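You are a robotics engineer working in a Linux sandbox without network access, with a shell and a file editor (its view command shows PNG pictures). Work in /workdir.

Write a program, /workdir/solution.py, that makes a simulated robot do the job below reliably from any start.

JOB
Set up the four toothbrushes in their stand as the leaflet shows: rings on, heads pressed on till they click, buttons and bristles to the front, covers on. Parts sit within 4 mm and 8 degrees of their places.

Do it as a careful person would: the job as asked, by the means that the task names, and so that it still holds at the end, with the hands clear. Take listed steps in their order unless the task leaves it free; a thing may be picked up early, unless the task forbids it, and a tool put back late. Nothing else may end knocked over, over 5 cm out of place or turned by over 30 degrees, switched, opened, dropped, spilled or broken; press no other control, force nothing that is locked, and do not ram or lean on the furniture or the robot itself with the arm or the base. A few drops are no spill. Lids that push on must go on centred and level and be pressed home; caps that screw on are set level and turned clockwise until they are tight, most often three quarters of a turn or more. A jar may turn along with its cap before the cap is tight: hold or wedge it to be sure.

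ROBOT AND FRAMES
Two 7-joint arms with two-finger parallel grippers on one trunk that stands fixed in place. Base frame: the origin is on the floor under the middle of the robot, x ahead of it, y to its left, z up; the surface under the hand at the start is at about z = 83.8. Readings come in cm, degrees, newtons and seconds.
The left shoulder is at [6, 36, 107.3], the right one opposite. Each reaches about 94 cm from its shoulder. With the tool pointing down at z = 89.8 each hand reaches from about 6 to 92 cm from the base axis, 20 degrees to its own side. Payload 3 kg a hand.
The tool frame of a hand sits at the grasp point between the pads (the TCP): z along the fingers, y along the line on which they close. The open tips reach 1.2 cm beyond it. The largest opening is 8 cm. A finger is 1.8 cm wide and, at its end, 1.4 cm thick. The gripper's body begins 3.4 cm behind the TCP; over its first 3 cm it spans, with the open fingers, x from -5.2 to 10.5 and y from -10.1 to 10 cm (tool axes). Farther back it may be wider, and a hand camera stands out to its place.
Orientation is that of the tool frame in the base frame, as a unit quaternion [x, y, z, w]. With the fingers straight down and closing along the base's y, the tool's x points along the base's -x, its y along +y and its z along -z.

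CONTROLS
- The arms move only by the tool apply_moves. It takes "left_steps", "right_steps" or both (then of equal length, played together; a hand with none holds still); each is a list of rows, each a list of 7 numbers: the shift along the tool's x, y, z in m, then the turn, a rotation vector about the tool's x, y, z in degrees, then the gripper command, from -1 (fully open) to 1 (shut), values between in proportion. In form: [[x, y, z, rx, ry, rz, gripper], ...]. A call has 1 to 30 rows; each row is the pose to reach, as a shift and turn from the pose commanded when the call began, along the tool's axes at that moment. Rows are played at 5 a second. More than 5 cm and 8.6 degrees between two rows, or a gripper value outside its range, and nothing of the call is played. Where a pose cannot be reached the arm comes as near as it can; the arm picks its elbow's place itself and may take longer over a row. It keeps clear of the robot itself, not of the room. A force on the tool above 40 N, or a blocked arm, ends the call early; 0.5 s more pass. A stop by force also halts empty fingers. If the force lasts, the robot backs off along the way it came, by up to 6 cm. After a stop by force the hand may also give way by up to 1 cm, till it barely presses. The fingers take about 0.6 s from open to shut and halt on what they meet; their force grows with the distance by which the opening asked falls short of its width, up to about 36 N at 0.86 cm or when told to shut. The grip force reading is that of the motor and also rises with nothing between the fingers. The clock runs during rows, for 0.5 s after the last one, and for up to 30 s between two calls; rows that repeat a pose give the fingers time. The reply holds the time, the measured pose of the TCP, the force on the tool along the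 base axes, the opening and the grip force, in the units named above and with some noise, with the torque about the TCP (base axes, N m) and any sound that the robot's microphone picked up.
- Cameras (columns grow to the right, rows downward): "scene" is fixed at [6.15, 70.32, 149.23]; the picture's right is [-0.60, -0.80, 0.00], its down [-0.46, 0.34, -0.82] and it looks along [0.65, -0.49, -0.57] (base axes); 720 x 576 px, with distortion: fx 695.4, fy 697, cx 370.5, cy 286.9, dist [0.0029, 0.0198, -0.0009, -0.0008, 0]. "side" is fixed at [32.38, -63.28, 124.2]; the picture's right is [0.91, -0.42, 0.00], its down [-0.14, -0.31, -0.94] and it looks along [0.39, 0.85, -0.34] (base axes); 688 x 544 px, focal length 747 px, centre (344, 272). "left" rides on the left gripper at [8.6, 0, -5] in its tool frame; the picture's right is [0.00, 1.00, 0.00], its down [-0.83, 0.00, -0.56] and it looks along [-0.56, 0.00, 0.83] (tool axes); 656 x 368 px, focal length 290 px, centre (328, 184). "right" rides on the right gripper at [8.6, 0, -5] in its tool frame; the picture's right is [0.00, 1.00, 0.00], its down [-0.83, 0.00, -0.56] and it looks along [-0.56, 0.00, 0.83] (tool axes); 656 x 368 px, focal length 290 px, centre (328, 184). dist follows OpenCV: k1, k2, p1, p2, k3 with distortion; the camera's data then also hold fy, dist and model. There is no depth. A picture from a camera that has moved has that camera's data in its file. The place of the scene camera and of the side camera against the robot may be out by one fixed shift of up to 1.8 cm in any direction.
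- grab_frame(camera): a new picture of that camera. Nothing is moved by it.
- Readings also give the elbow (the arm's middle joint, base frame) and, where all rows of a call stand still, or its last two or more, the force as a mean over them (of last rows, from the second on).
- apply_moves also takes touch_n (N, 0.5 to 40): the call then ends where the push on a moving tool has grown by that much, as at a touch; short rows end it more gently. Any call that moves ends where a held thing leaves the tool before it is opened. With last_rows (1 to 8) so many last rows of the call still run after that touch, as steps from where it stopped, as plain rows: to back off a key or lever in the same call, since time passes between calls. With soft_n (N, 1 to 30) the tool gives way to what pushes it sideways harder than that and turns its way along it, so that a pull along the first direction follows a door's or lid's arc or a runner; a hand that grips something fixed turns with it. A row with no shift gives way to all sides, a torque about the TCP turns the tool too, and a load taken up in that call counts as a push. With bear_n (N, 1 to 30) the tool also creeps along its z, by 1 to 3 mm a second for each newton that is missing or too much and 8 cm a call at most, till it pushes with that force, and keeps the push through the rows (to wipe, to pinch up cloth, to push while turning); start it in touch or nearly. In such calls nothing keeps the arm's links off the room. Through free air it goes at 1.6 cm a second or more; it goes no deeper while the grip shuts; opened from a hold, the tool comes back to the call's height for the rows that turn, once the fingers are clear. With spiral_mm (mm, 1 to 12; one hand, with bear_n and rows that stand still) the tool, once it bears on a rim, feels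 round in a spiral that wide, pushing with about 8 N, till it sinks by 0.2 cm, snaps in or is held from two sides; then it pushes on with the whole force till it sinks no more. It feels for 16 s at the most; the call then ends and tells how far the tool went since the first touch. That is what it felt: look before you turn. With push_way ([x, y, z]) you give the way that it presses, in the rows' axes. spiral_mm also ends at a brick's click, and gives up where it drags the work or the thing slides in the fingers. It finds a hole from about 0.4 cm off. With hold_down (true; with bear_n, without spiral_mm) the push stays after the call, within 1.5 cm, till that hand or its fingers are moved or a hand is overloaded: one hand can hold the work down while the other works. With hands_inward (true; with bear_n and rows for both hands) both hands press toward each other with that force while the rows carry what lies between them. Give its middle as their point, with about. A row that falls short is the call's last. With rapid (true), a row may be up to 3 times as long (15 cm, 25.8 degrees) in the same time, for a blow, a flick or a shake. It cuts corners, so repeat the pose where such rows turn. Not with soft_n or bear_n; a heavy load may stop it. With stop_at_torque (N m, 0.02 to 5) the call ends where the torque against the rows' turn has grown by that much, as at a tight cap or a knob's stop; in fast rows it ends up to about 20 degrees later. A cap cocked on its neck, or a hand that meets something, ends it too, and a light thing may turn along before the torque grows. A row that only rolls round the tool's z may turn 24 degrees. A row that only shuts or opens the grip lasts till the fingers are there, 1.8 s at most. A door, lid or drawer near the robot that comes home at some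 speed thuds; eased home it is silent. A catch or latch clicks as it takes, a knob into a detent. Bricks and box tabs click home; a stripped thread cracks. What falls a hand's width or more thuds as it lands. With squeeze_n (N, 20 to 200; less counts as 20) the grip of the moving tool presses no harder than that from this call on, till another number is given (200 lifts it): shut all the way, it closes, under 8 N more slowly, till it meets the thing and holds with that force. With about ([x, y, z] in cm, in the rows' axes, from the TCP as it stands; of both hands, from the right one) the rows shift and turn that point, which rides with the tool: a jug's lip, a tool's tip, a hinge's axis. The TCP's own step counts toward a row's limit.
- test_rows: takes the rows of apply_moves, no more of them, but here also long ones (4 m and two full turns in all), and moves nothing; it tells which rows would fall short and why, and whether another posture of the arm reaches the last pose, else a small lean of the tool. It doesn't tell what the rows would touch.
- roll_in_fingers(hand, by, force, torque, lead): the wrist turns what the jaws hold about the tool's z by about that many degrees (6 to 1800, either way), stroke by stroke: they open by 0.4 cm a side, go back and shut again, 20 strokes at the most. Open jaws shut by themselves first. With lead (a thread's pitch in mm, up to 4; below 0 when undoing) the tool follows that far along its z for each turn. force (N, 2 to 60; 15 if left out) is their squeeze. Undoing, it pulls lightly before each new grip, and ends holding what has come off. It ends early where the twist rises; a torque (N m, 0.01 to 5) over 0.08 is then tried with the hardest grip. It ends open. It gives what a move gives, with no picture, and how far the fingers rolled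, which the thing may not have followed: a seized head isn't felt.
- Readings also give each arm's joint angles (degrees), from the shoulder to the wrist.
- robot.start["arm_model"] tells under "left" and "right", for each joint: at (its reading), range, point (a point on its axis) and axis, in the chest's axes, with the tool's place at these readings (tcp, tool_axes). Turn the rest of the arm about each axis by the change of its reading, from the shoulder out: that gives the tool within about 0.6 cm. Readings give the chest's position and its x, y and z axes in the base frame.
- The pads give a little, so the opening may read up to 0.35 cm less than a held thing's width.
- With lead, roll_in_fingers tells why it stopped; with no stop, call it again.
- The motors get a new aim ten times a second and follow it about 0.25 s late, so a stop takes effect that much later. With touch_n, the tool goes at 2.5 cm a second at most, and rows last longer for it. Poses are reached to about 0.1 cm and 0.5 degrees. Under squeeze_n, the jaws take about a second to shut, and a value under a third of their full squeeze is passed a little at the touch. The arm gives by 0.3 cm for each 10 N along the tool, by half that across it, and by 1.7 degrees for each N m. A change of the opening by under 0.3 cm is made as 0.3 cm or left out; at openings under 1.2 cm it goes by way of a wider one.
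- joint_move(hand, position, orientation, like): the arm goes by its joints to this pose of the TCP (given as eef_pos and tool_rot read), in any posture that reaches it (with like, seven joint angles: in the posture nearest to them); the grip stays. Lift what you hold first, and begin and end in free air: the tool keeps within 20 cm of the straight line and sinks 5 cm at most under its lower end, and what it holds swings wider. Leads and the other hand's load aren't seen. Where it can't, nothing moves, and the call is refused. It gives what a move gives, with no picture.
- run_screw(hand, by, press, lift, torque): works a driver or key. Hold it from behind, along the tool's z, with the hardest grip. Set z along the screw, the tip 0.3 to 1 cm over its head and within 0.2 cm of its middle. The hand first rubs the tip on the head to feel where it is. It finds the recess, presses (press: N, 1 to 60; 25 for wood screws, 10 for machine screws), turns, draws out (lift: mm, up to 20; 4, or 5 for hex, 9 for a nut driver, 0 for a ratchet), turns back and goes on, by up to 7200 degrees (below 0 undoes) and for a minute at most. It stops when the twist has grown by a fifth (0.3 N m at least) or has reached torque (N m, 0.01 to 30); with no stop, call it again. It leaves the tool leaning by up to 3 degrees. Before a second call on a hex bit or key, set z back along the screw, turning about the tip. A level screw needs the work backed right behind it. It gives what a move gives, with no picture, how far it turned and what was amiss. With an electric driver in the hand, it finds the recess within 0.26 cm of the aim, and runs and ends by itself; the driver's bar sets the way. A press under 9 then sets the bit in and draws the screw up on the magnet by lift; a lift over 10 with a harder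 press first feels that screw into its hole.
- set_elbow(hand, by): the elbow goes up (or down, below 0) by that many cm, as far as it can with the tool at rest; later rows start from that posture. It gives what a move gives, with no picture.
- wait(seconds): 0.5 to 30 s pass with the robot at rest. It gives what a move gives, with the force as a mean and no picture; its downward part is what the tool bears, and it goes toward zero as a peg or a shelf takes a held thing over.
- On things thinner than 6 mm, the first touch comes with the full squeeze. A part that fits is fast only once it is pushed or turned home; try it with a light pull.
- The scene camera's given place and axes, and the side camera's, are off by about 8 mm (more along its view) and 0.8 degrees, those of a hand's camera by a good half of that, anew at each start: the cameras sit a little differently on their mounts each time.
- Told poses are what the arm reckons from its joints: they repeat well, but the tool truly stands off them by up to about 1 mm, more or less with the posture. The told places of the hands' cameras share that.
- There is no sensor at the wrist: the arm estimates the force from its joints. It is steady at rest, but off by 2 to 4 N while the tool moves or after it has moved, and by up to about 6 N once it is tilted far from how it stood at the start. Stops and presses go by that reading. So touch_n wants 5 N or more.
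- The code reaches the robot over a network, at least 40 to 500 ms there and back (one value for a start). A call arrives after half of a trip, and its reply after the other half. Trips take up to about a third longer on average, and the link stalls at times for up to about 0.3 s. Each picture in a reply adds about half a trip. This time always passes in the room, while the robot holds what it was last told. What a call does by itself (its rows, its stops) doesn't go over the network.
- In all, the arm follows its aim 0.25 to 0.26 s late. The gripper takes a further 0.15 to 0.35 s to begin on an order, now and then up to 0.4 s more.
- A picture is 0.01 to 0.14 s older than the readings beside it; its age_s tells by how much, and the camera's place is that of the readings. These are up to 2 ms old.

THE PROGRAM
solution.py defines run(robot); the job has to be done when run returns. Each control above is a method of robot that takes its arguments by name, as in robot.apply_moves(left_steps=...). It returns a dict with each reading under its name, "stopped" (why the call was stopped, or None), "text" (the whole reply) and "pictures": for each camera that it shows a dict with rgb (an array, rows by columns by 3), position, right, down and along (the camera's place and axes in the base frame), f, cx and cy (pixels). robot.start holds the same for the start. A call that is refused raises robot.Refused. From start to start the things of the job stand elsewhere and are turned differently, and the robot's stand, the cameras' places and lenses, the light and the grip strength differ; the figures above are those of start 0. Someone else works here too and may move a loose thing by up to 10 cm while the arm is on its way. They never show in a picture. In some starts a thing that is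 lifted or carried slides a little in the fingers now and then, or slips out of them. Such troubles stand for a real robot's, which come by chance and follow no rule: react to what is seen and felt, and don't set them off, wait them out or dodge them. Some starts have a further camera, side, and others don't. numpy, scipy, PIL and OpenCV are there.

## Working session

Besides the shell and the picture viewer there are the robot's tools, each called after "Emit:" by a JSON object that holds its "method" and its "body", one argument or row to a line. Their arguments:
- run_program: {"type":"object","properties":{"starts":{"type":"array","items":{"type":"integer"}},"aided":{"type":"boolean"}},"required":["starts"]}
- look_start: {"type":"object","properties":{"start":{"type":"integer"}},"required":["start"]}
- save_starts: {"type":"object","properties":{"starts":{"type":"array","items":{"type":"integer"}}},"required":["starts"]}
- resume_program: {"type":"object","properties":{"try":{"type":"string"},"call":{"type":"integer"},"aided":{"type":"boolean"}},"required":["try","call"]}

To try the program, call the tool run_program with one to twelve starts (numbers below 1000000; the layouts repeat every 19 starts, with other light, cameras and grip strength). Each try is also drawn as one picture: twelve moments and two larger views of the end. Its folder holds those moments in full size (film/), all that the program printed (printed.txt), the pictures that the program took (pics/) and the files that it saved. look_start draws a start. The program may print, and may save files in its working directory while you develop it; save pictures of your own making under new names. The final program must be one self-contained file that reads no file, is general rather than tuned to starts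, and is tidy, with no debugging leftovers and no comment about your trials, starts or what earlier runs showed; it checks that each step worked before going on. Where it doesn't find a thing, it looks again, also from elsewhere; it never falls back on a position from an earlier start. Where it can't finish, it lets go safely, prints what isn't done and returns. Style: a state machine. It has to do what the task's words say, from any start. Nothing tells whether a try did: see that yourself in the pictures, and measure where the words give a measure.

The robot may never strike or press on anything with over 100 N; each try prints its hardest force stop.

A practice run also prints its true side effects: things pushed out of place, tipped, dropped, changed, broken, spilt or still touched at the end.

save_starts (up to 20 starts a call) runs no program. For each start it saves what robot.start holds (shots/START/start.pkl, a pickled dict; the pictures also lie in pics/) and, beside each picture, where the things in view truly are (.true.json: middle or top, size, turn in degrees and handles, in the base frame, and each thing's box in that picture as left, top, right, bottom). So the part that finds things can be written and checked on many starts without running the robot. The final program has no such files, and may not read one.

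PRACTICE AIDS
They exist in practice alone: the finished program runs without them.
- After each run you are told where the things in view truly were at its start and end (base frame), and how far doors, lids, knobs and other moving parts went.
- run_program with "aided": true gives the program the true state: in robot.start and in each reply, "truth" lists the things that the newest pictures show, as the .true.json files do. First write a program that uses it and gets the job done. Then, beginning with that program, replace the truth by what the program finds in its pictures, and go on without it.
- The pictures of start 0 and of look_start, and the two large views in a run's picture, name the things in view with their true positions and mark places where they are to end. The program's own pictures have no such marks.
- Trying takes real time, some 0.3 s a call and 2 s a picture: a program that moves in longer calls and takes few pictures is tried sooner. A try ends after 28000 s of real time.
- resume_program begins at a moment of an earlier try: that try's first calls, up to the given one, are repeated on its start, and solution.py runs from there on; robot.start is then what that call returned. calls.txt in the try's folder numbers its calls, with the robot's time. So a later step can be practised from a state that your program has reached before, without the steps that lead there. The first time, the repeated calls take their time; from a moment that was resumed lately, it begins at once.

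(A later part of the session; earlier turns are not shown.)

```bash
cd /workdir && sed -n 1,300p src/40_room.py
```

```text
# --------------------------------------------------------------------------- the room

KINDS = ("handle", "ring", "head", "cover")
SLOTS = range(len(HOLE_PLACES))
ROW_DISTANCE = 9.0
# kind in a tray's back row: radius and height of what it stands on, and of the peg in front of it
POSTS = {"handle": ((1.8, 2.0), (0.75, 1.2)), "head": ((0.25, 2.2), (0.95, 0.5))}


class Thing:
    """The stand or a part. `slot` is the number of the hole at which a part has been fitted.

    A cover is `in_doubt` while it isn't known which of its faces is the open one.
    """

    def __init__(self, kind, colour, frame, slot=None):
        self.kind = kind
        self.colour = colour
        self.shape = shape_of(kind, colour)
        self.frame = frame
        self.slot = slot
        self.in_doubt = False

    def __str__(self):
        return f"{self.colour} {self.kind}" if self.kind in ("handle", "ring") else self.kind

    @property
    def body(self):
        return self.shape, self.frame

    @property
    def place(self):
        return apply(self.frame, self.shape.core)


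class Room:
    """What is known of the counter and the things on it. A part in a hand isn't among `parts`."""

    def __init__(self):
        self.ground = Ground()
        self.backdrop = None
        self.stand = None
        self.parts = []
        self.posts = []
        self.colours = {"handle": HANDLE_COLOURS, "ring": RING_COLOURS,
                        "head": ("bristle",) * 4, "cover": ("blue",) * 4}

    def things(self):
        return [self.stand, *self.parts] if self.stand else list(self.parts)

    def bodies(self, *without):
        return [thing.body for thing in self.things() if thing not in without]

    def neighbours(self, thing):
        """The bodies that may hide a part of a thing."""
        return [other.body for other in self.things()
                if other is not thing and norm((other.place - thing.place)[:2]) < 16]

    def fitted(self, kind, slot):
        return next((part for part in self.parts if part.kind == kind and part.slot == slot), None)

    def loose(self, kind):
        return [part for part in self.parts if part.kind == kind and part.slot is None]

    def base(self, kind, slot):
        """The thing on which a part sits when it is fitted."""
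        return self.stand if kind == "handle" else self.fitted("head" if kind == "cover" else "handle", slot)

    def seat(self, kind, slot):
        base = self.base(kind, slot).frame
        if kind == "handle":
            return base @ pose((0, HOLE_PLACES[slot], HOLE_FLOOR))
        if kind == "ring":
            return base @ pose((0, 0, SHOULDER))
        to_front = wrap(yaw_of(self.stand.frame) - yaw_of(base))
        return base @ upright((0, 0, COLLAR) if kind == "head" else COVER_SEAT, to_front / 2)

    def open_steps(self):
        """(kind, slot) of all that is still to be fitted, in the leaflet's order."""
        return [(kind, slot) for kind in KINDS for slot in SLOTS if not self.fitted(kind, slot)]

    def shift_thing(self, thing, seen):
        """Takes a thing, with what is fitted to it, over the place where it was seen."""
        frame = levelled(seen, thing.shape.corners[:, 2].max())
        frame[2, 3] = thing.frame[2, 3]
        change, thing.frame = frame @ inverse(thing.frame), frame
        for part in self.parts:
            if part.slot is not None and self.base(part.kind, part.slot) is thing:
                self.shift_thing(part, change @ part.frame)

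    def askew(self, part):
        return wrap(yaw_of(part.frame) - yaw_of(self.stand.frame))

    def askew_brush(self, slot):
        """How far a brush is turned from the front, taking its button and its bristles together."""
        return np.mean([self.askew(part) for kind in ("handle", "head") if (part := self.fitted(kind, slot))])

    def take_off(self, parts):
        """Forgets fitted parts, and what was fitted to them."""
        self.parts = [part for part in self.parts if part not in parts]
        orphans = [part for part in self.parts if part.slot is not None and not self.base(part.kind, part.slot)]
        if orphans:
            self.take_off(orphans)

    def note_posts(self):
        """The trays' sockets and pegs hardly show; they lie in rows with the parts."""
        for kind, (under, ahead) in POSTS.items():
            feet = [part.frame[:3, 3] for part in self.loose(kind)
                    if part.frame[2, 3] > self.ground.height + 0.4 and not fallen(part.frame)]
            if len(feet) >= 3:
                row = np.median([bearing(b - a) % 180 for a, b in itertools.combinations(feet, 2)])
                self.posts = [post for post in self.posts if post[0] not in (post_shape(*under), post_shape(*ahead))]
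                self.posts += [(post_shape(*under), pose(foot)) for foot in feet]
                self.posts += [(post_shape(*ahead), pose(foot + ROW_DISTANCE * heading(row + 90))) for foot in feet]


class Obstacles:
    """All that a hand has to keep clear of, less the things `without` and the posts under them."""

    def __init__(self, room, *without):
        self.room = room
        posts = [(shape, frame) for shape, frame in room.posts
                 if all(norm((frame - thing.frame)[:3, 3]) > 0.8 for thing in without)]
        clouds = [apply(frame, shape.cloud) for shape, frame in room.bodies(*without) + posts]
        self.points = np.vstack(clouds + [np.zeros((0, 3))])
        self.top = self.points[:, 2].max(initial=room.ground.height)

    def from_walls(self, points):
        """Distances of the points from the leaflet and what stands beside and behind it."""
        if self.room.backdrop is None:
            return np.full(len(points), np.inf)
        (normal, offset), counter = self.room.backdrop, self.room.ground.height
        heights = np.where(points[:, 2] < counter + 12, np.minimum(points[:, 2], counter + 6), points[:, 2])
        return points[:, :2] @ normal[:2] + heights * normal[2] + offset

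    def from_arm(self, arm, tool, gap):
        """Least distance from an arm with its tool at a pose."""
        posture, hand, ground = Posture(arm.shoulder, tool), gripper_shape(round(gap, 1)), self.room.ground
        near, corners = self.points[norm(self.points - apply(tool, (0, 0, -5))) < 15], apply(tool, hand.corners)
        return min(hand.distance(apply(inverse(tool), near)), posture.distance(self.points[::12]) - 1,
                   self.from_walls(corners).min() - 1, ground.under(corners, 0.4) + 0.35,
                   ground.under(apply(tool, HAND_CORNERS), 2.5) - 0.4)

    def from_load(self, shape, frame):
        near = self.points[norm(self.points - apply(frame, shape.middle)) < 10]
        corners = apply(frame, shape.corners)
        return min(shape.distance(apply(inverse(frame), near)), self.from_walls(corners).min(),
                   self.room.ground.under(corners, 1.0) + 0.2)

    def in_passing(self, arm, tool):
        """The room that an arm would have with its tool at this pose. Its load may pass closer to things."""
        least = self.from_arm(arm, tool, arm.span)
        return min(least, 2 * self.from_load(arm.load.shape, tool @ arm.in_hand)) if arm.load else least


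# --------------------------------------------------------------------------- routes

CLEARANCE = 1.3


def stations(first, second):
    """Poses from one to the other, near enough together to check the way by them."""
    distance, angle = apart(first, second)
    return [between(first, second, share) for share in np.linspace(0, 1, int(distance / 1.2 + angle / 6) + 2)]


def cheapest_way(costs, first, last):
    """The numbers of the cells along the cheapest way over a map of costs."""
    number = np.arange(costs.size).reshape(costs.shape)
    links = ((number[:-1], number[1:], 1.0), (number[:, :-1], number[:, 1:], 1.0),
             (number[:-1, :-1], number[1:, 1:], 1.41), (number[:-1, 1:], number[1:, :-1], 1.41))
    heres, theres, lengths = np.hstack([[a.ravel(), b.ravel(), np.full(a.size, length)] for a, b, length in links])
    heres, theres = heres.astype(int), theres.astype(int)
    graph = coo_matrix((lengths * (costs.flat[heres] + costs.flat[theres]), (heres, theres)), (costs.size,) * 2)
    onward = csgraph.dijkstra(graph, directed=False, indices=last, return_predecessors=True)[1]
    way = [first]
    while way[-1] != last:
        way.append(onward[way[-1]])
    return way


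class Route:
    """Finds poses by which a hand gets to `goal`."""

    def __init__(self, room, arm, goal):
        self.room = room
        self.arm = arm
        self.start, self.goal = arm.tool, goal
        self.obstacles = Obstacles(room)
        self.excess = max(0.0, *(Posture(arm.shoulder, end).excess + 0.3 for end in (self.start, goal)))
        first, last = (min(CLEARANCE, self.obstacles.in_passing(arm, end)) for end in (self.start, goal))
        self.ends = [(self.start[:3, 3], min(0.7 * first, first) - 0.1), (goal[:3, 3], max(0.7 * last, -0.4) - 0.1)]
        self.whole_turns = min((0, -1, 1), key=self.roll_needed)

    def on_way(self, share, whole_turns):
        """A pose between start and goal. With a whole turn added the wrist goes the long way round."""
        return spun(between(self.start, self.goal, share), 360 * whole_turns * share)

    def roll_needed(self, whole_turns):
        postures = [Posture(self.arm.shoulder, self.on_way(share, whole_turns)) for share in np.linspace(0, 1, 25)]
        return round(max(ROLL_PLAY, *(abs(posture.roll - MIDDLE_ROLL) for posture in postures)))

    def find(self):
        """The poses, or None if there is no way."""
        if Posture(self.arm.shoulder, self.goal).excess > 0.3:
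            return None
        if apart(self.start, self.goal)[0] < 3 and self.passable([self.goal], 0.6):
            return [self.goal]
        low = [self.low_way()] if self.arm.load else []
        for ways, share in ((low, 0.55), (self.high_ways(), 0.85), (low, 0.3), (self.high_ways(), 0.3)):
            for path in ways:
                if self.passable(path, share):
                    return path
        return None

    def shortfall(self, tool, share=1.0):
        """How much is lacking at a pose of a share of the clearance. Less is asked near ends that have less."""
        asked = min(CLEARANCE, *(slack + 0.2 * norm(tool[:3, 3] - end) for end, slack in self.ends))
        return min(asked, share * asked) - self.obstacles.in_passing(self.arm, tool)

    def passable(self, path, share):
        poses = [tool for first, second in zip([self.start, *path], path) for tool in stations(first, second)[1:]]
        return all(Posture(self.arm.shoulder, tool).excess < self.excess and self.shortfall(tool, share) < 0
                   for tool in np.random.default_rng(0).permutation(poses))

    def high_ways(self):
        """Up, across and down. An empty hand crosses over everything."""
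        arm, backs = self.arm, (0, 4.5, -4.5, 9, 14)
        lowest = max(self.start[2, 3], self.goal[2, 3], 0 if arm.load else self.obstacles.top + 3.5)
        tools = {share: self.on_way(share, self.whole_turns) for share in np.linspace(0, 1, 4 if self.whole_turns else 2)}
        ways = itertools.product((0, 0.8, 2, 5, 9, 13, 17), backs, backs)
        for rise, *backs in sorted(ways, key=lambda way: way[0] + 0.4 * norm(way[1:])):
            yield [*(shifted(tool, (-np.interp(share, (0, 1), backs), 0, lowest + rise - tool[2, 3]))
                     for share, tool in tools.items()), self.goal]

    def lane(self):
        """Points, seen from above, along a way over free ground and away from the counter's edge."""
        grid, ground, points = level_grid(1.0), self.room.ground, self.obstacles.points
        cells, size = grid.reshape(-1, 2), self.arm.load.shape.corners.max(0)
        ends = np.array([self.start[:2, 3], self.goal[:2, 3]])
        reach = norm(cells - self.arm.shoulder[:2]) - norm(ends - self.arm.shoulder[:2]).max()
        walls = self.obstacles.from_walls(np.column_stack([cells, np.full(len(cells), ground.height)]))
        costs = (1 + 3 * ramp(cells[:, 0] - ground.edge, size[2] + 5, 0) + 20 * ramp(walls, 8, 4) + 20 * ramp(reach, 0, 3)
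                 + 5 * ramp(KDTree(points[:, :2]).query(cells)[0], size[1] + 2.2, size[1] + 0.6)
                 + 8 * ramp(KDTree(points[points[:, 2] > ground.height + 5, :2]).query(cells)[0], 4.5, 2.0))
        way = cells[cheapest_way(costs.reshape(grid.shape[:2]), *norm(cells - ends[:, None]).argmin(1))]
        way = np.vstack([ends[0], way[1:-1], ends[1]])
        for _ in range(3):
            way[1:-1] = (way[:-2] + 2 * way[1:-1] + way[2:]) / 4
        return way

    def low_way(self):
        """Along the lane and as low as there is room, so that a load that slips has not far to fall."""
        lane = self.lane()
        run = np.cumsum([0, *norm(np.diff(lane, axis=0))])
        length = max(run[-1], abs(apart(self.start, self.goal)[1] - 360 * abs(self.whole_turns)) / 5, 2.0)
        shares, poses = np.linspace(0, 1, math.ceil(length) + 1), []
        for share in shares:
            tool = self.on_way(share, self.whole_turns)
            if 0 < share < 1:
                tool[:2, 3] = [np.interp(share * run[-1], run, column) for column in lane.T]
                tool[2, 3] -= self.room.ground.under(apply(tool @ self.arm.in_hand, self.arm.load.shape.corners), 1.0)
                while (lacking := self.shortfall(tool)) > 0.02 and tool[2, 3] < self.obstacles.top + 18:
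                    tool[2, 3] += max(lacking / 2, 0.1)
            poses.append(tool)
        lows = np.array([tool[2, 3] for tool in poses])
        heights = (lows - 2.0 * np.maximum(np.abs(shares[:, None] - shares) * length - 1.05, 0)).max(1)
        return [*(raised(tool, height - tool[2, 3]) for tool, height in zip(poses, heights)), self.goal]


# --------------------------------------------------------------------------- choosing a grasp

@dataclasses.dataclass(frozen=True)
class Grip:
    """How a kind of part is held and fitted."""

    heights: tuple  # of the tool over the part's foot, at a pitch of 0, 15, and 30 or more
    width: float  # the opening on the part
    opening: float  # the opening before it is taken
    release: float  # the opening after it is let go
    lift: float  # how far it has to rise to come free of its tray
    entry: float  # how far above its seat it comes free
    beyond: float  # how far past its seat the hand aims when it lowers it
    slack: float  # how far short of its seat it may stop without being pressed
    hover: float  # how far above the grasp the hand looks at it
    sides: tuple = (180,)  # bearings of the hand in its frame; 180 has the camera before its front
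    spins: tuple = (0,)  # turns that leave it the same
    aside: float = 0.0  # how far before its seat it is looked at
    waist: float = 0.0  # where on its axis it is taken when it has fallen over
    girth: float = 0.0  # how thick it is near there
    swings: tuple = (90,)  # how far it may be tipped to come to stand

    def grasp(self, side, pitch):
        """The tool's pose in the part's frame."""
        return tool_pose((0, 0, np.interp(abs(pitch), (0, 15, 30), self.heights)), side, pitch)


GRIPS = {
```

```bash
cd /workdir && sed -n 300,570p src/40_room.py
```

```text
GRIPS = {
    "handle": Grip((11.75, 11.94, 12.04), width=2.45, opening=4.4, release=3.4, lift=2.7, hover=6.0,
                   entry=STAND_HEIGHT - HOLE_FLOOR, beyond=0.4, slack=0.4,
                   sides=range(0, 360, 15), aside=1.2, waist=10.4, girth=2.7),
    "ring": Grip((1.3, 1.49, 1.59), width=2.43, opening=3.8, release=3.4, lift=1.9, hover=4.5,
                 entry=SHAFT_TIP - SHOULDER, beyond=0.05, slack=0.45, spins=range(0, 360, 15)),
    # A head's neck has eight sides. The fingers take it by two flats, where it can't turn.
    "head": Grip((4.6, 4.6, 4.6), width=0.7, opening=3.4, release=3.0, lift=2.9, hover=5.7,
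                 entry=SHAFT_TIP - COLLAR, beyond=0.0, slack=1.7, sides=tuple(np.arange(22.5, 360, 45)), 
                 waist=4.5, girth=1.4),
    "cover": Grip((2.2, 2.39, 2.49), width=2.23, opening=3.8, release=3.1, lift=1.5, hover=4.5,
                  entry=2.25, beyond=0.05, slack=0.6, spins=(0, 90, 180, 270), 
                  waist=COVER_HEIGHT / 2, girth=2.5, swings=(74, 62)),
}
PITCHES = (0, 10, 20, 25, 30, 35, -10, -20)
TIPPING_PITCHES = (26, 22, 18, 12, 5, -30, -36, -42, -47)
SHIFTING_PITCHES = (0, 12, 25, -12, -25)
RELAY_COST = 8.0


def footing(kind, frame):
    """The upright frame in which the grasp of a part is given. A fallen part's has x towards its foot."""
    if not fallen(frame):
        return frame
    towards = frame[:3, 0] if frame[2, 2] < -0.75 else -frame[:3, 2]
    return upright(apply(frame, (0, 0, GRIPS[kind].waist)), bearing(towards))


@dataclasses.dataclass
class Move:
    """Taking a part with one arm to the pose `target`: its seat at `slot`, or the counter if `relay`."""

    arm: Arm
    part: Thing
    grasp: np.ndarray
    target: np.ndarray
    way: tuple
    cost: float
    slot: int = 0
    relay: bool = False
    twists: int = 0
    wider: float = 0.0  # how much more than usual the fingers open
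    oblique: float = 0.0  # how far they turn a fallen part as they close

    @property
    def grip(self):
        return GRIPS[self.part.kind]

    @property
    def step(self):
        return self.part.kind, self.slot

    def at_part(self, above):
        return raised(footing(self.part.kind, self.part.frame) @ self.grasp, above)

    def taken(self):
        """The part's pose once the fingers have closed on it."""
        base = footing(self.part.kind, self.part.frame)
        return spun(base, self.oblique) @ inverse(base) @ self.part.frame

    def at_target(self, above):
        """The tool's pose with the held part this far above its target."""
        return raised(self.target, above) @ inverse(self.arm.in_hand)

    def over_target(self):
        return self.at_target(0.8 + self.grip.entry * (not self.relay))

    def before_target(self):
        """Where the held part doesn't hide its seat, and shows against something else."""
        tool = self.over_target()
        return shifted(tool, heading(bearing(tool[:3, 1]) + 90) * self.grip.aside * (not self.relay))


def strain(arm, tool, hover):
    """What it costs an arm to have its tool at a pose and above it; infinite if it can't."""
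    low, high = Posture(arm.shoulder, tool), Posture(arm.shoulder, raised(tool, hover))
    if max(low.excess, high.excess, low.stretch + 0.6 - LONGEST_STRETCH, high.stretch + 0.2 - LONGEST_STRETCH,
           25 - low.bend, max(low.swivel, high.swivel) - 120) > 0:
        return np.inf
    return (3 * ramp(high.stretch, 64, LONGEST_STRETCH) ** 2 + 5 * ramp(high.lean, 3, -3)
            + abs(low.roll) / 200 + 2 * ramp(abs(low.roll - MIDDLE_ROLL), ROLL_PLAY - 20, ROLL_PLAY))


class Planner:
    """Finds the easiest way to get a part from one pose to another. It shuns ways that have failed."""

    def __init__(self, room, arms, failed):
        self.room = room
        self.arms = arms
        self.failed = failed
        self.known = {}

    def options(self, grip, frame, arm, side, pitch):
        """(cost, spin, tool pose) of the ways in which an arm reaches a part at this pose with this grasp."""
        key = (grip, frame.tobytes(), arm.side, side, pitch)
            tools = [(spin, frame @ grip.grasp(side + spin, pitch)) for spin in grip.spins]
            self.known[key] = self.ranked(arm, grip, tools)

    @staticmethod
    def ranked(arm, grip, tools):
        options = [(strain(arm, tool, grip.hover), spin, tool) for spin, tool in tools]
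        return sorted((option for option in options if option[0] < np.inf), key=lambda option: option[0])

    @staticmethod
    def first_clear(options, obstacles, arm, grip, gap):
        """Cost and spin of the cheapest option with room for the hand; little room adds to the cost."""
        best = (np.inf, None)
        for cost, spin, tool in options:
            if cost < best[0]:
                room = min(obstacles.from_arm(arm, raised(tool, rise), gap) for rise in (0, 1.2, 2.5, grip.hover))
                if room > 0.12:
                    best = min(best, (cost + 1.5 * ramp(room, 0.8, 0.0), spin))
        return best

    def direct(self, part, start, end):
        """The easiest move from the pose `start` to the pose `end` with one grasp, or None."""
        grip, obstacles, ways = GRIPS[part.kind], Obstacles(self.room, part), []
        for arm, side, pitch in itertools.product(self.arms, grip.sides, PITCHES):
            taking = self.options(grip, start, arm, side, pitch)
            putting = self.options(grip, end, arm, side, pitch) if taking else []
            if putting:
                way = (str(part), arm.side, side, pitch)
                cost = abs(pitch) / 20 + (pitch < 0) / 2 + 2 * (pitch > 30) + 3 * ramp(abs(wrap(side - 180)), 0, 60)
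                cost += 3 * self.failed.count(way)
                ways.append((cost + taking[0][0] + putting[0][0], cost, arm, way, taking, putting))
        best = None
        for least, cost, arm, way, taking, putting in sorted(ways, key=lambda each: each[0]):
            if best and least >= best.cost:
                break
            take_cost, take_spin = self.first_clear(taking, obstacles, arm, grip, grip.opening)
            put_cost, put_spin = self.first_clear(putting, obstacles, arm, grip, grip.release)
            cost += take_cost + put_cost
            if cost < (best.cost if best else np.inf):
                side, pitch = way[2:]
                best = Move(arm, part, grip.grasp(side + take_spin, pitch), spun(end, put_spin - take_spin), way, cost)
        return best

    def free_spots(self, part, near, count=16):
        """(cost, point) of places with room round them: near a point, but not near the counter's edge."""
        ground, obstacles, spots = self.room.ground, Obstacles(self.room, part), []
        cells = level_grid(1.0).reshape(-1, 2)
        points = np.column_stack([cells, ground.level(cells)])
        flat = ground.level(cells[:, None] + circle(2.2, count=8)[:, :2]) == points[:, 2:]
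        usable = flat.all(1) & ((ground.bare[cell_of(cells)] > 2) | (points[:, 2] > ground.height))
        usable &= (KDTree(obstacles.points[:, :2]).query(cells)[0] > 3.2) & (obstacles.from_walls(points) > 5)
        risks = 4 * ramp(cells[:, 0] - ground.edge, part.shape.corners[:, 2].max() + 3, 2)
        for index in sorted(np.flatnonzero(usable), key=lambda index: risks[index] + norm(points[index] - near) / 5):
            if len(spots) < count and all(norm(points[index] - spot) > 3.5 for _, spot in spots):
                spots.append((risks[index], points[index]))
        return spots

    def middle(self, point):
        """The place on the counter half way from a point to where both arms reach well."""
        ahead = np.mean([arm.shoulder for arm in self.arms], axis=0) + [60, 0, 0]
        return np.append((point + ahead)[:2] / 2, self.room.ground.height)

    def by_relay(self, part, seat):
        """A move that stands the part where a second one can take it to its seat, or None."""
        best, yaws = None, (180,) if part.kind == "ring" else range(90, 271, 30)
        for risk, point in self.free_spots(part, self.middle(seat[:3, 3])):
            for yaw in yaws:
                spot = upright(point, yaw)
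                second = self.direct(part, spot, seat)
                first = second and self.direct(part, part.frame, spot)
                if first and (best is None or first.cost + second.cost + risk < best.cost):
                    best = dataclasses.replace(first, cost=first.cost + second.cost + risk, relay=True)
            if best and best.cost < 9:
                break
        return best

    def fallen_grasps(self, part, frame, sides, pitches):
        """Moves, so far without a target, that take a part which lies at this pose."""
        grip, obstacles, base = GRIPS[part.kind], Obstacles(self.room, part), footing(part.kind, frame)
        short = self.room.ground.level(base[:3, 3]) + FINGER_TIP + 0.42 - base[2, 3]
        for arm, side, pitch in itertools.product(self.arms, sides, pitches):
            oblique = wrap(side, 90 if part.kind == "cover" else 180)
            slant = math.radians(abs(oblique))
            opening = max(grip.opening, (grip.girth + 1.2) / math.cos(slant) + 1.8 * math.tan(slant))
            depth = max(0.95 * (part.kind == "cover"), short / math.cos(math.radians(pitch)))
            grasp = tool_pose((0, 0, 0), side + 180 * (pitch < 0), pitch) @ pose((0, 0, -depth))
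            options = self.ranked(arm, grip, [(0, base @ grasp)] * (opening < 8))
            cost, way = self.first_clear(options, obstacles, arm, grip, opening)[0], (str(part), arm.side, side, pitch)
            if cost < np.inf:
                yield Move(arm, part, grasp, None, way, cost + abs(oblique) / 10 + 3 * self.failed.count(way),
                           relay=True, wider=opening - grip.opening, oblique=oblique)

    def stand_up(self, part, frame):
        """A move that tips a part up from this pose onto a free spot, or None. One that is upside down takes two."""
        grip, obstacles, best = GRIPS[part.kind], Obstacles(self.room, part), None
        moves = list(self.fallen_grasps(part, frame, grip.spins if frame[2, 2] < -0.75 else (0,), TIPPING_PITCHES))
        spots = self.free_spots(part, frame[:3, 3]) if moves else []
        for move, swing in itertools.product(sorted(moves, key=lambda move: move.cost), grip.swings):
            in_hand, pitch = inverse(footing(part.kind, frame) @ move.grasp) @ frame, move.way[3]
            tipped = tool_pose((0, 0, 0), 0, pitch - np.sign(pitch) * swing) @ in_hand
            tipped = levelled(tipped) if swing == 90 else tipped
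            tipped[:3, 3] -= [*apply(tipped, part.shape.middle)[:2], apply(tipped, part.shape.corners)[:, 2].min()]
            for risk, point in spots:
                least = move.cost + risk + norm(point - frame[:3, 3]) / 10 + (90 - swing) / 10
                if best is None or least < best.cost:
                    tools = [(yaw, upright(point, yaw) @ tipped @ inverse(in_hand)) for yaw in range(0, 360, 20)]
                    more, yaw = self.first_clear(self.ranked(move.arm, grip, tools), obstacles, move.arm, grip,
                                                 grip.opening)
                    if least + more < (best.cost if best else np.inf):
                        best = dataclasses.replace(move, target=upright(point, yaw) @ tipped, cost=least + more)
        return best

    def shift(self, part):
        """A move that takes a fallen part, as it lies, to where it can be tipped up even if it rolls. Or None."""
        grip, obstacles, ground = GRIPS[part.kind], Obstacles(self.room, part), self.room.ground
        moves = sorted(self.fallen_grasps(part, part.frame, range(0, 360, 15), SHIFTING_PITCHES),
                       key=lambda move: move.cost)
        lying, best = inverse(footing(part.kind, part.frame)) @ part.frame, (0, None)
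        for (_, point), yaw in itertools.product(self.free_spots(part, self.middle(part.place)), range(0, 360, 30)):
            target = upright(point, yaw) @ lying
            corners = apply(target, part.shape.corners)
            target[2, 3] -= ground.under(corners, 0)
            if (np.ptp(ground.level(corners, 1.0)) > 0 or corners[:, 0].min() < ground.edge + 3
                    or obstacles.from_load(part.shape, raised(target, 2)) < 1):
                continue
            for move in moves[:12]:
                options = self.ranked(move.arm, grip, [(0, target @ inverse(move.taken()) @ move.at_part(0))])
                if self.first_clear(options, obstacles, move.arm, grip, grip.opening)[0] < np.inf:
                    rolled = (shifted(target, by * grip.girth * heading(yaw + 90)) for by in (0, -0.5, 0.5))
                    chances = len(list(itertools.takewhile(lambda frame: self.stand_up(part, frame), rolled)))
                    best = max(best, (chances, dataclasses.replace(move, target=target)), key=lambda each: each[0])
                    break
            if best[0] == 3:
                break
        return best[1]

    def next_move(self, kind, slots):
        """Shares the loose parts out among the slots and gives the hardest of the moves, or None."""
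        parts, moves = self.room.loose(kind), {}
        costs = np.full((len(parts), len(slots)), 1000.0)
        for (row, part), (column, slot) in itertools.product(enumerate(parts), enumerate(slots)):
            if part.colour == self.room.colours[kind][slot]:
                move = None if fallen(part.frame) else self.direct(part, part.frame, self.room.seat(kind, slot))
                costs[row, column] = move.cost if move else 2 * RELAY_COST
                moves[row, column] = move
        pairs = [pair for pair in zip(*linear_sum_assignment(costs)) if pair in moves]
        for row, column in sorted(pairs, key=lambda pair: -costs[pair]):
            part, seat = parts[row], self.room.seat(kind, slots[column])
            if fallen(part.frame):
                move = self.stand_up(part, part.frame) or self.shift(part)
            else:
                move = moves[row, column] or self.by_relay(part, seat)
            if move:
                return dataclasses.replace(move, slot=slots[column])
        return None

    def onward(self, move, to_seat):
        """How a move goes on with the part as it is held now: to its seat or to the counter. Or None."""
        arm, grip, obstacles = move.arm, move.grip, Obstacles(self.room)
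        spots = self.free_spots(move.part, (arm.tool @ arm.in_hand)[:3, 3])
        ends = itertools.chain([(self.room.seat(*move.step), grip.spins, False)] * to_seat,
                               ((pose(point), range(0, 360, 15), True) for _, point in spots))
        for end, spins, relay in ends:
            options = self.ranked(arm, grip, [(spin, spun(end, spin) @ inverse(arm.in_hand)) for spin in spins])
            spin = self.first_clear(options, obstacles, arm, grip, grip.release)[1]
            if spin is not None:
                return dataclasses.replace(move, target=spun(end, spin), relay=relay)
        return None
```

```bash
cd /workdir && cat src/50_job.py
```

```text
# --------------------------------------------------------------------------- the job

SAFE_HEIGHT = 25.0
PARKING = (61.0, 52.0, 27.0)
# For each round of looking and each hand: x, y, azimuth and pitch of its viewpoints.
VIEWPOINTS = (
    {"left": ((63, 62, -20, 0), (64, 52, 10, 0), (66, 42, -45, 0), (67, 30, 0, -25), (66, 18, 45, 0), (66, 8, 0, 15)),
     "right": ((63, -40, 20, 0), (64, -30, -10, 0), (66, -20, 45, 0), (66, -14, 0, -22), (66, -4, -45, 0),
               (66, 2, 0, 15))},
    {"left": ((68, 66, 0, 12), (70, 52, 30, 5), (60, 40, 0, -15), (72, 32, -30, 8), (72, 20, 25, 8), (62, 10, -20, -10)),
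     "right": ((68, -44, 0, 12), (70, -32, -30, 5), (60, -22, 0, -15), (72, -14, 30, 8), (68, -2, -25, 10),
               (60, 2, 20, -10))},
)
MOST_SETBACKS = 30
MOST_TRIES = 6


class Job:
    """The state machine. Each state is a method that returns the next state, or None at the end.

    survey, inspect > choose > approach > grasp > carry > align > insert (> press) or put_down > let_go
    > verify (> twist > verify) > choose ... > inspect. A Setback in any of them leads to recover.
    """

    def __init__(self, robot):
        readings = dict(robot.start)
        self.robot = robot
        self.arms = [Arm(robot, side, readings) for side in ("left", "right")]
        self.room = Room()
        self.move = None
        self.way_out = None
        self.surveyed = False
        self.inspected = True
        self.setbacks = 0
        self.tries = collections.Counter()
        self.failed_ways = []
        self.flaws = {}

    def run(self):
        state = self.choose
        while state and self.setbacks <= MOST_SETBACKS + MOST_TRIES:
            try:
                state = state()
            except (Setback, self.robot.Refused) as setback:
                print(f"Setback: {setback}.")
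                self.setbacks += 1
                self.surveyed = self.inspected = False
                if self.move:
                    self.tries[self.move.step] += 1
                    self.failed_ways.append(self.move.way)
                state = self.recover
        self.finish()

    # ---- getting about

    def travel(self, arm, goal):
        path = Route(self.room, arm, goal).find()
        if path is None:
            raise Setback(f"there is no clear way for the {arm.side} hand")
        arm.follow(path)

    def park(self, arm):
        """Takes a hand out of the way; by its joints, from over everything, if there is no other way."""
        goal = tool_pose([PARKING[0], PARKING[1] * arm.sign, self.room.ground.height + PARKING[2]], 0, -12)
        if arm.twisted() or Route(self.room, arm, goal).find() is None:
            (x, y, z), top = arm.tool[:3, 3], Obstacles(self.room).top
            self.lift_clear(arm, least=top + 2 - z)
            arm.follow([pose((min(x, PARKING[0] + 5), y, max(z, top + 7)), arm.tool[:3, :3])])
            arm.untwist(shifted(goal, (-5, (y - goal[1, 3]) / 2, 4)))
        if apart(arm.tool, goal)[0] > 2:
            self.travel(arm, goal)
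        if arm.twisted():
            arm.untwist(goal)

    def make_way_for(self, arm):
        for other in self.arms:
            if other is not arm or arm.twisted():
                self.park(other)

    def withdraw(self):
        """Lifts the working hand from between things, if that is where it is."""
        way_out, self.way_out = self.way_out, None
        if way_out is not None:
            self.move.arm.follow([way_out])

    def lift_clear(self, arm, least):
        """Lifts a hand straight up, by `least` and then till it has room, as far as the arm reaches."""
        obstacles, goal = Obstacles(self.room), arm.tool
        for rise in np.arange(0.4, max(least, 0) + 6, 0.4):
            done = rise > least and obstacles.in_passing(arm, goal) > CLEARANCE
            if done or Posture(arm.shoulder, raised(arm.tool, rise)).stretch > LONGEST_STRETCH:
                break
            goal = raised(arm.tool, rise)
        arm.follow([goal])

    def look_from(self, arm, tools):
        """Views from those of the poses that the hand can get to."""
        self.make_way_for(arm)
        arm.aim_opening(8)
        for tool in tools:
            path = Route(self.room, arm, tool).find()
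            if path:
                arm.follow(path)
                yield arm.look()

    def front_views(self):
        """Views of the whole stand from before it, each from another side."""
        stand, choices = self.room.stand.frame, []
        for arm, aside, distance in itertools.product(self.arms, (0, -25, 25, -50, 50), (8, 12)):
            azimuth = yaw_of(stand) + 180 + aside
            tool = tool_pose(stand[:3, 3] + UP * (SAFE_HEIGHT + 1) - distance * heading(azimuth), azimuth, 22)
            choices.append((strain(arm, tool, 0) + abs(aside) / 25 - distance / 8, aside, arm, tool))
        used = set()
        for cost, aside, arm, tool in sorted(choices, key=lambda choice: choice[0]):
            if cost < np.inf and aside not in used:
                used.add(aside)
                yield from self.look_from(arm, [tool])

    def corner_views(self, cover):
        """Close views of a cover from each of its corners that a hand can get to."""
        obstacles, last = Obstacles(self.room), None
        for corner in range(45, 360, 90):
            choices = [(np.inf, None, None)]
            for arm, pitch, distance in itertools.product(self.arms, (10, -5, -20), (5, 9, 14, 20)):
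                tool = tool_pose(cover.place, yaw_of(cover.frame) + corner, pitch) @ pose((0, 0, -distance))
                if obstacles.from_arm(arm, tool, 8) > 1:
                    choices.append((strain(arm, tool, 0) + distance / 2 - pitch / 10 - 2 * (arm is last), arm, tool))
            cost, last, tool = min(choices, key=lambda choice: choice[0])
            if cost < np.inf:
                yield from self.look_from(last, [tool])

    # ---- states: looking and planning

    def survey(self):
        """Finds the stand and all loose parts; the first time it also calibrates the cameras."""
        room, views, missing = self.room, [], []
        for viewpoints in VIEWPOINTS:
            for arm in self.arms:
                views += self.look_from(arm, [tool_pose((x, y, room.ground.height + SAFE_HEIGHT), azimuth, pitch)
                                              for x, y, azimuth, pitch in viewpoints[arm.side]])
                if not arm.calibrated:
                    points = calibrate([view for view in views if view.camera is arm.camera])
                    if points is not None:
                        arm.calibrated = True
                        room.ground.add_points(points)
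            missing = take_stock(room, views)
            if not missing and all(arm.calibrated for arm in self.arms):
                break
        if "stand" in missing:
            raise Setback("the stand doesn't show")
        if missing:
            print("Not found so far:", ", ".join(missing))
        if room.backdrop is None:
            farthest = max(thing.place[0] for thing in room.things())
            room.backdrop = find_backdrop(triangulate(views), room.ground.height, farthest)
        self.surveyed = True
        return self.choose if self.inspected else self.inspect

    def inspect(self):
        """Makes sure that all that has been fitted is still in its place."""
        room = self.room
        unseen = [part for part in room.parts if part.slot is not None]
        for view in itertools.islice(self.front_views(), 3 if unseen else 0):
            found = sight_fitted(room, room.stand, view, loose=2)
            if found.support < LEAST_SUPPORT:
                raise Setback("the stand is no longer where it was")
            room.shift_thing(room.stand, found.frame)
            unseen = [part for part in unseen if not in_place(room, part, view)]
            if not unseen:
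                break
        if unseen:
            unseen = [part for part in unseen if part.kind != "head" or not room.fitted("cover", part.slot)]
            room.take_off(unseen)
            raise Setback(f"not in place: {', '.join(map(str, unseen))}")
        self.inspected = True
        return self.choose

    def examine(self):
        """Finds out which way up the covers lie that have strayed."""
        for cover in self.room.loose("cover"):
            if cover.in_doubt:
                cover.in_doubt = False
                cover.frame = sight_cover(self.room, cover, list(self.corner_views(cover)))
        return self.choose

    def choose(self):
        begun, self.move = self.move and self.move.relay and self.move.step, None
        if self.setbacks > MOST_SETBACKS:
            return None
        if not self.surveyed:
            return self.survey
        hopeless = {slot for (_, slot), count in self.tries.items() if count >= MOST_TRIES}
        steps = [(kind, slot) for kind, slot in self.room.open_steps() if slot not in hopeless]
        if not steps:
            return None if self.inspected else self.inspect
        kind = steps[0][0]
        if any(part.in_doubt for part in self.room.loose(kind)):
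            return self.examine
        slots = [begun[1]] if begun in steps else [slot for each, slot in steps if each == kind]
        self.move = Planner(self.room, self.arms, self.failed_ways).next_move(kind, slots)
        if self.move is None:
            self.tries.update({(kind, slot): MOST_TRIES / 2 for slot in slots})
            raise Setback(f"no {kind} that is still needed was found within reach")
        return self.approach

    # ---- states: taking a part to its place

    def approach(self):
        """Brings the hand over the part and looks at it from close by."""
        move, arm, part = self.move, self.move.arm, self.move.part
        self.make_way_for(arm)
        arm.aim_opening(move.grip.opening + move.wider)
        for _ in range(3):
            self.travel(arm, move.at_part(move.grip.hover))
            frame = sight_loose(self.room, part, arm.look())
            if frame is None:
                raise Setback(f"the {part} is no longer where it was")
            part.frame = frame
            if np.all(np.less(apart(arm.tool, move.at_part(move.grip.hover)), (0.8, 10))):
                return self.grasp
        raise Setback(f"the {part} doesn't show clearly")

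    def grasp(self):
        move, arm, part = self.move, self.move.arm, self.move.part
        goal = move.at_part(0)
        arm.follow([move.at_part(move.grip.hover)])
        self.way_out = arm.tool
        if not arm.lower_to(goal, 6, 0.3):
            raise Setback(f"the fingers met something on their way down to the {part}")
        in_hand = inverse(raised(goal, arm.tool[2, 3] - goal[2, 3])) @ move.taken()
        arm.shut()
        if not -0.25 < arm.gap - move.grip.width < 0.25 + 0.3 * fallen(part.frame) + move.wider:
            raise Setback(f"the fingers didn't close on the {part} as they should")
        self.room.parts.remove(part)
        arm.load, arm.in_hand, self.way_out = part, in_hand, None
        arm.follow([raised(arm.tool, 1.0 if fallen(part.frame) else move.grip.lift)])
        return self.carry

    def carry(self):
        self.travel(self.move.arm, self.move.before_target())
        return self.align

    def align(self):
        """Looks at the held part and its seat together, and brings the one over the other."""
        move, arm, room = self.move, self.move.arm, self.room
        for _ in range(4):
            view = arm.look()
            held = sight_held(room, arm, view)
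            if held.support > LEAST_SUPPORT:
                arm.in_hand = inverse(view.tool) @ held.frame
            elif not fallen(move.part.frame):
                raise Setback(f"the {move.part} doesn't show in the fingers")
            if not move.relay:
                view.load = arm.held_body()
                self.sight_seat(view)
            if np.all(np.less(apart(view.tool @ arm.in_hand, move.before_target() @ arm.in_hand), (0.5, 5))):
                arm.follow([move.over_target()])
                self.way_out = move.at_target(move.grip.hover)
                return self.put_down if move.relay else self.insert
            arm.follow([move.before_target()])
        raise Setback(f"the {move.part} can't be brought over its place")

    def sight_seat(self, view):
        move, room = self.move, self.room
        base, seat = room.base(*move.step), room.seat(*move.step)
        found = sight_fitted(room, base, view)
        if found.support < 0.5:
            found = max(found, sight_fitted(room, base, view, loose=3), key=lambda each: each.support)
        if found.support < LEAST_SUPPORT:
            raise Setback(f"the {base} is no longer where it was")
        seen = levelled(found.frame @ inverse(base.frame) @ seat, move.grip.entry)
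        room.shift_thing(base, found.frame)
        turned = wrap(yaw_of(room.seat(*move.step)) - yaw_of(move.target), 360 / len(move.grip.spins))
        move.target = upright(seen[:3, 3], yaw_of(move.target) + turned * (move.part.kind != "ring"))

    def put_down(self):
        if not self.move.arm.lower_to(self.move.at_target(-0.5), 5, 1.0):
            raise Setback(f"the {self.move.part} met something above the counter")
        return self.let_go

    def insert(self):
        """Lowers the held part into or onto its seat."""
        move, arm, grip = self.move, self.move.arm, self.move.grip
        seen, line_of_sight = move.target, heading(bearing(arm.tool[:3, 1]) - 90)
        for beside in (0.0, -0.25, 0.25):  # along its line of sight the camera judges least well
            if beside and move.part.kind == "handle":
                arm.feel_round()
                move.target = shifted(move.target, (arm.tool - move.at_target(0))[:3, 3] * [1, 1, 0])
            elif beside:
                move.target, height = shifted(seen, beside * line_of_sight), (arm.tool - move.at_target(0))[2, 3]
                arm.follow([raised(arm.tool, 0.5), move.at_target(height + 0.5)])
            if arm.lower_to(move.at_target(-grip.beyond), 6, grip.beyond + grip.slack):
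                return self.press if move.part.kind == "head" else self.let_go
        raise Setback(f"the {move.part} didn't go down to its seat")

    def press(self):
        """Presses a head on till it clicks."""
        move = self.move
        if not any("snap" in move.arm.press_towards(move.at_target(-1.8), force) for force in (30, 36, 39)):
            self.flaws[move.step] = "didn't click"
        return self.let_go

    def let_go(self):
        move, arm, part = self.move, self.move.arm, self.move.part
        was_fallen, part.frame = fallen(part.frame), move.target.copy()
        part.in_doubt = was_fallen and part.kind == "cover"
        if not move.relay:
            part.frame[2, 3], part.slot = self.room.seat(*move.step)[2, 3], move.slot
        self.room.parts.append(part)
        self.inspected = self.inspected and move.relay
        self.surveyed = self.surveyed and not was_fallen
        arm.open_to(move.grip.opening if was_fallen else move.grip.release)
        self.withdraw()
        return self.choose if move.relay else self.verify

    def verify(self):
        """Looks whether the part is in its place and faces the front."""
        move, part, room = self.move, self.move.part, self.room
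        view = move.arm.look()
        found = sight_fitted(room, part, view)
        if part.kind == "handle" and found.support_of("button") < LEAST_SUPPORT:
            room.shift_thing(part, seek_front(part, view))
            found = sight_fitted(room, part, view)
        if not borne_out(found, part):
            raise Setback(f"the {part} doesn't show in its place")
        room.shift_thing(part, found.frame)
        if part.kind in ("handle", "head") and abs(room.askew(part)) > 4.5:
            if abs(room.askew_brush(move.slot)) > 1.5 and move.twists < 20:
                return self.twist
            if abs(room.askew(part)) > 8:
                self.flaws[move.step] = "doesn't face the front"
        return self.choose

    def twist(self):
        """Turns a brush in its hole towards the front, as far as the hand can in one stroke."""
        move, arm, room = self.move, self.move.arm, self.room
        handle, obstacles = room.fitted("handle", move.slot), Obstacles(room, move.part)
        move.twists += 1
        move.target[:2, 3] = move.part.frame[:2, 3]
        for share in (1.0, 0.6, 0.3):
            stroke = share * np.clip(-room.askew_brush(move.slot), -30, 30)
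            lead = wrap(yaw_of(move.part.frame) - yaw_of(move.target)) if move.part.kind == "head" else -stroke / 2
            first, last = spun(move.at_target(0), lead), spun(move.at_target(0), lead + stroke)
            tools = [raised(tool, rise) for tool in (first, last) for rise in (0, move.grip.hover)]
            if all(Posture(arm.shoulder, tool).possible and obstacles.from_arm(arm, tool, move.grip.release) > 0.1
                   for tool in tools):
                break
        arm.follow([raised(first, move.grip.hover)])
        self.way_out = arm.tool
        if not arm.lower_to(first, 6, 0.3):
            raise Setback(f"the fingers met something on their way down to the {move.part}")
        arm.shut()
        arm.follow([last])
        room.shift_thing(handle, spun(handle.frame, stroke))
        self.way_out = raised(last, move.grip.hover)
        arm.open_to(move.grip.release)
        self.withdraw()
        return self.verify

    # ---- states: getting over a setback

    def recover(self):
        """Gets the hand free. Everything is looked at again once it is empty."""
        if self.move:
            arm = self.move.arm
            if arm.load:
                return self.regain
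            arm.open_to(max(arm.span, self.move.grip.release))
            self.way_out = None
            self.lift_clear(arm, least=self.move.grip.hover / 2)
        return self.choose

    def regain(self):
        """Finds out how the part sits in the fingers now, and goes on with it or puts it down."""
        move, arm = self.move, self.move.arm
        found = sight_held(self.room, arm, arm.look(), slid=True)
        if found.support > LEAST_SUPPORT:
            arm.in_hand = inverse(arm.tool) @ found.frame
        elif self.tries[move.step] > 1:
            return self.leave_load
        self.way_out = None
        self.lift_clear(arm, least=0)
        to_seat = not move.relay and self.tries[move.step] % 3 != 0 and self.setbacks <= MOST_SETBACKS
        onward = Planner(self.room, self.arms, self.failed_ways).onward(move, to_seat)
        if onward is None or self.tries[move.step] > MOST_TRIES + 1:
            return self.leave_load
        self.move = onward
        return self.carry

    def leave_load(self):
        """Lowers the held part onto whatever is under it and lets go of it there."""
        arm = self.move.arm
        shape, frame = arm.held_body()
        height = apply(frame, shape.corners)[:, 2].min() - self.room.ground.height
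        arm.feel_towards(raised(arm.tool, -height - 0.3), 5)
        arm.open_to(self.move.grip.opening)
        return self.recover

    def finish(self):
        steps = [functools.partial(self.park, arm) for arm in self.arms]
        if self.move:
            steps[:0] = [self.leave_load, self.recover] if self.move.arm.load else [self.recover]
        for step in steps:
            try:
                step()
            except (Setback, self.robot.Refused) as setback:
                print(f"While clearing away: {setback}.")
        faults = {**self.flaws, **dict.fromkeys(self.room.open_steps(), "isn't fitted")}
        for (kind, slot), fault in faults.items():
            print(f"Not done: the {kind} of brush {slot + 1} from the left {fault}.")
        if not faults:
            print("All four brushes are set up.")


def run(robot):
    Job(robot).run()
```

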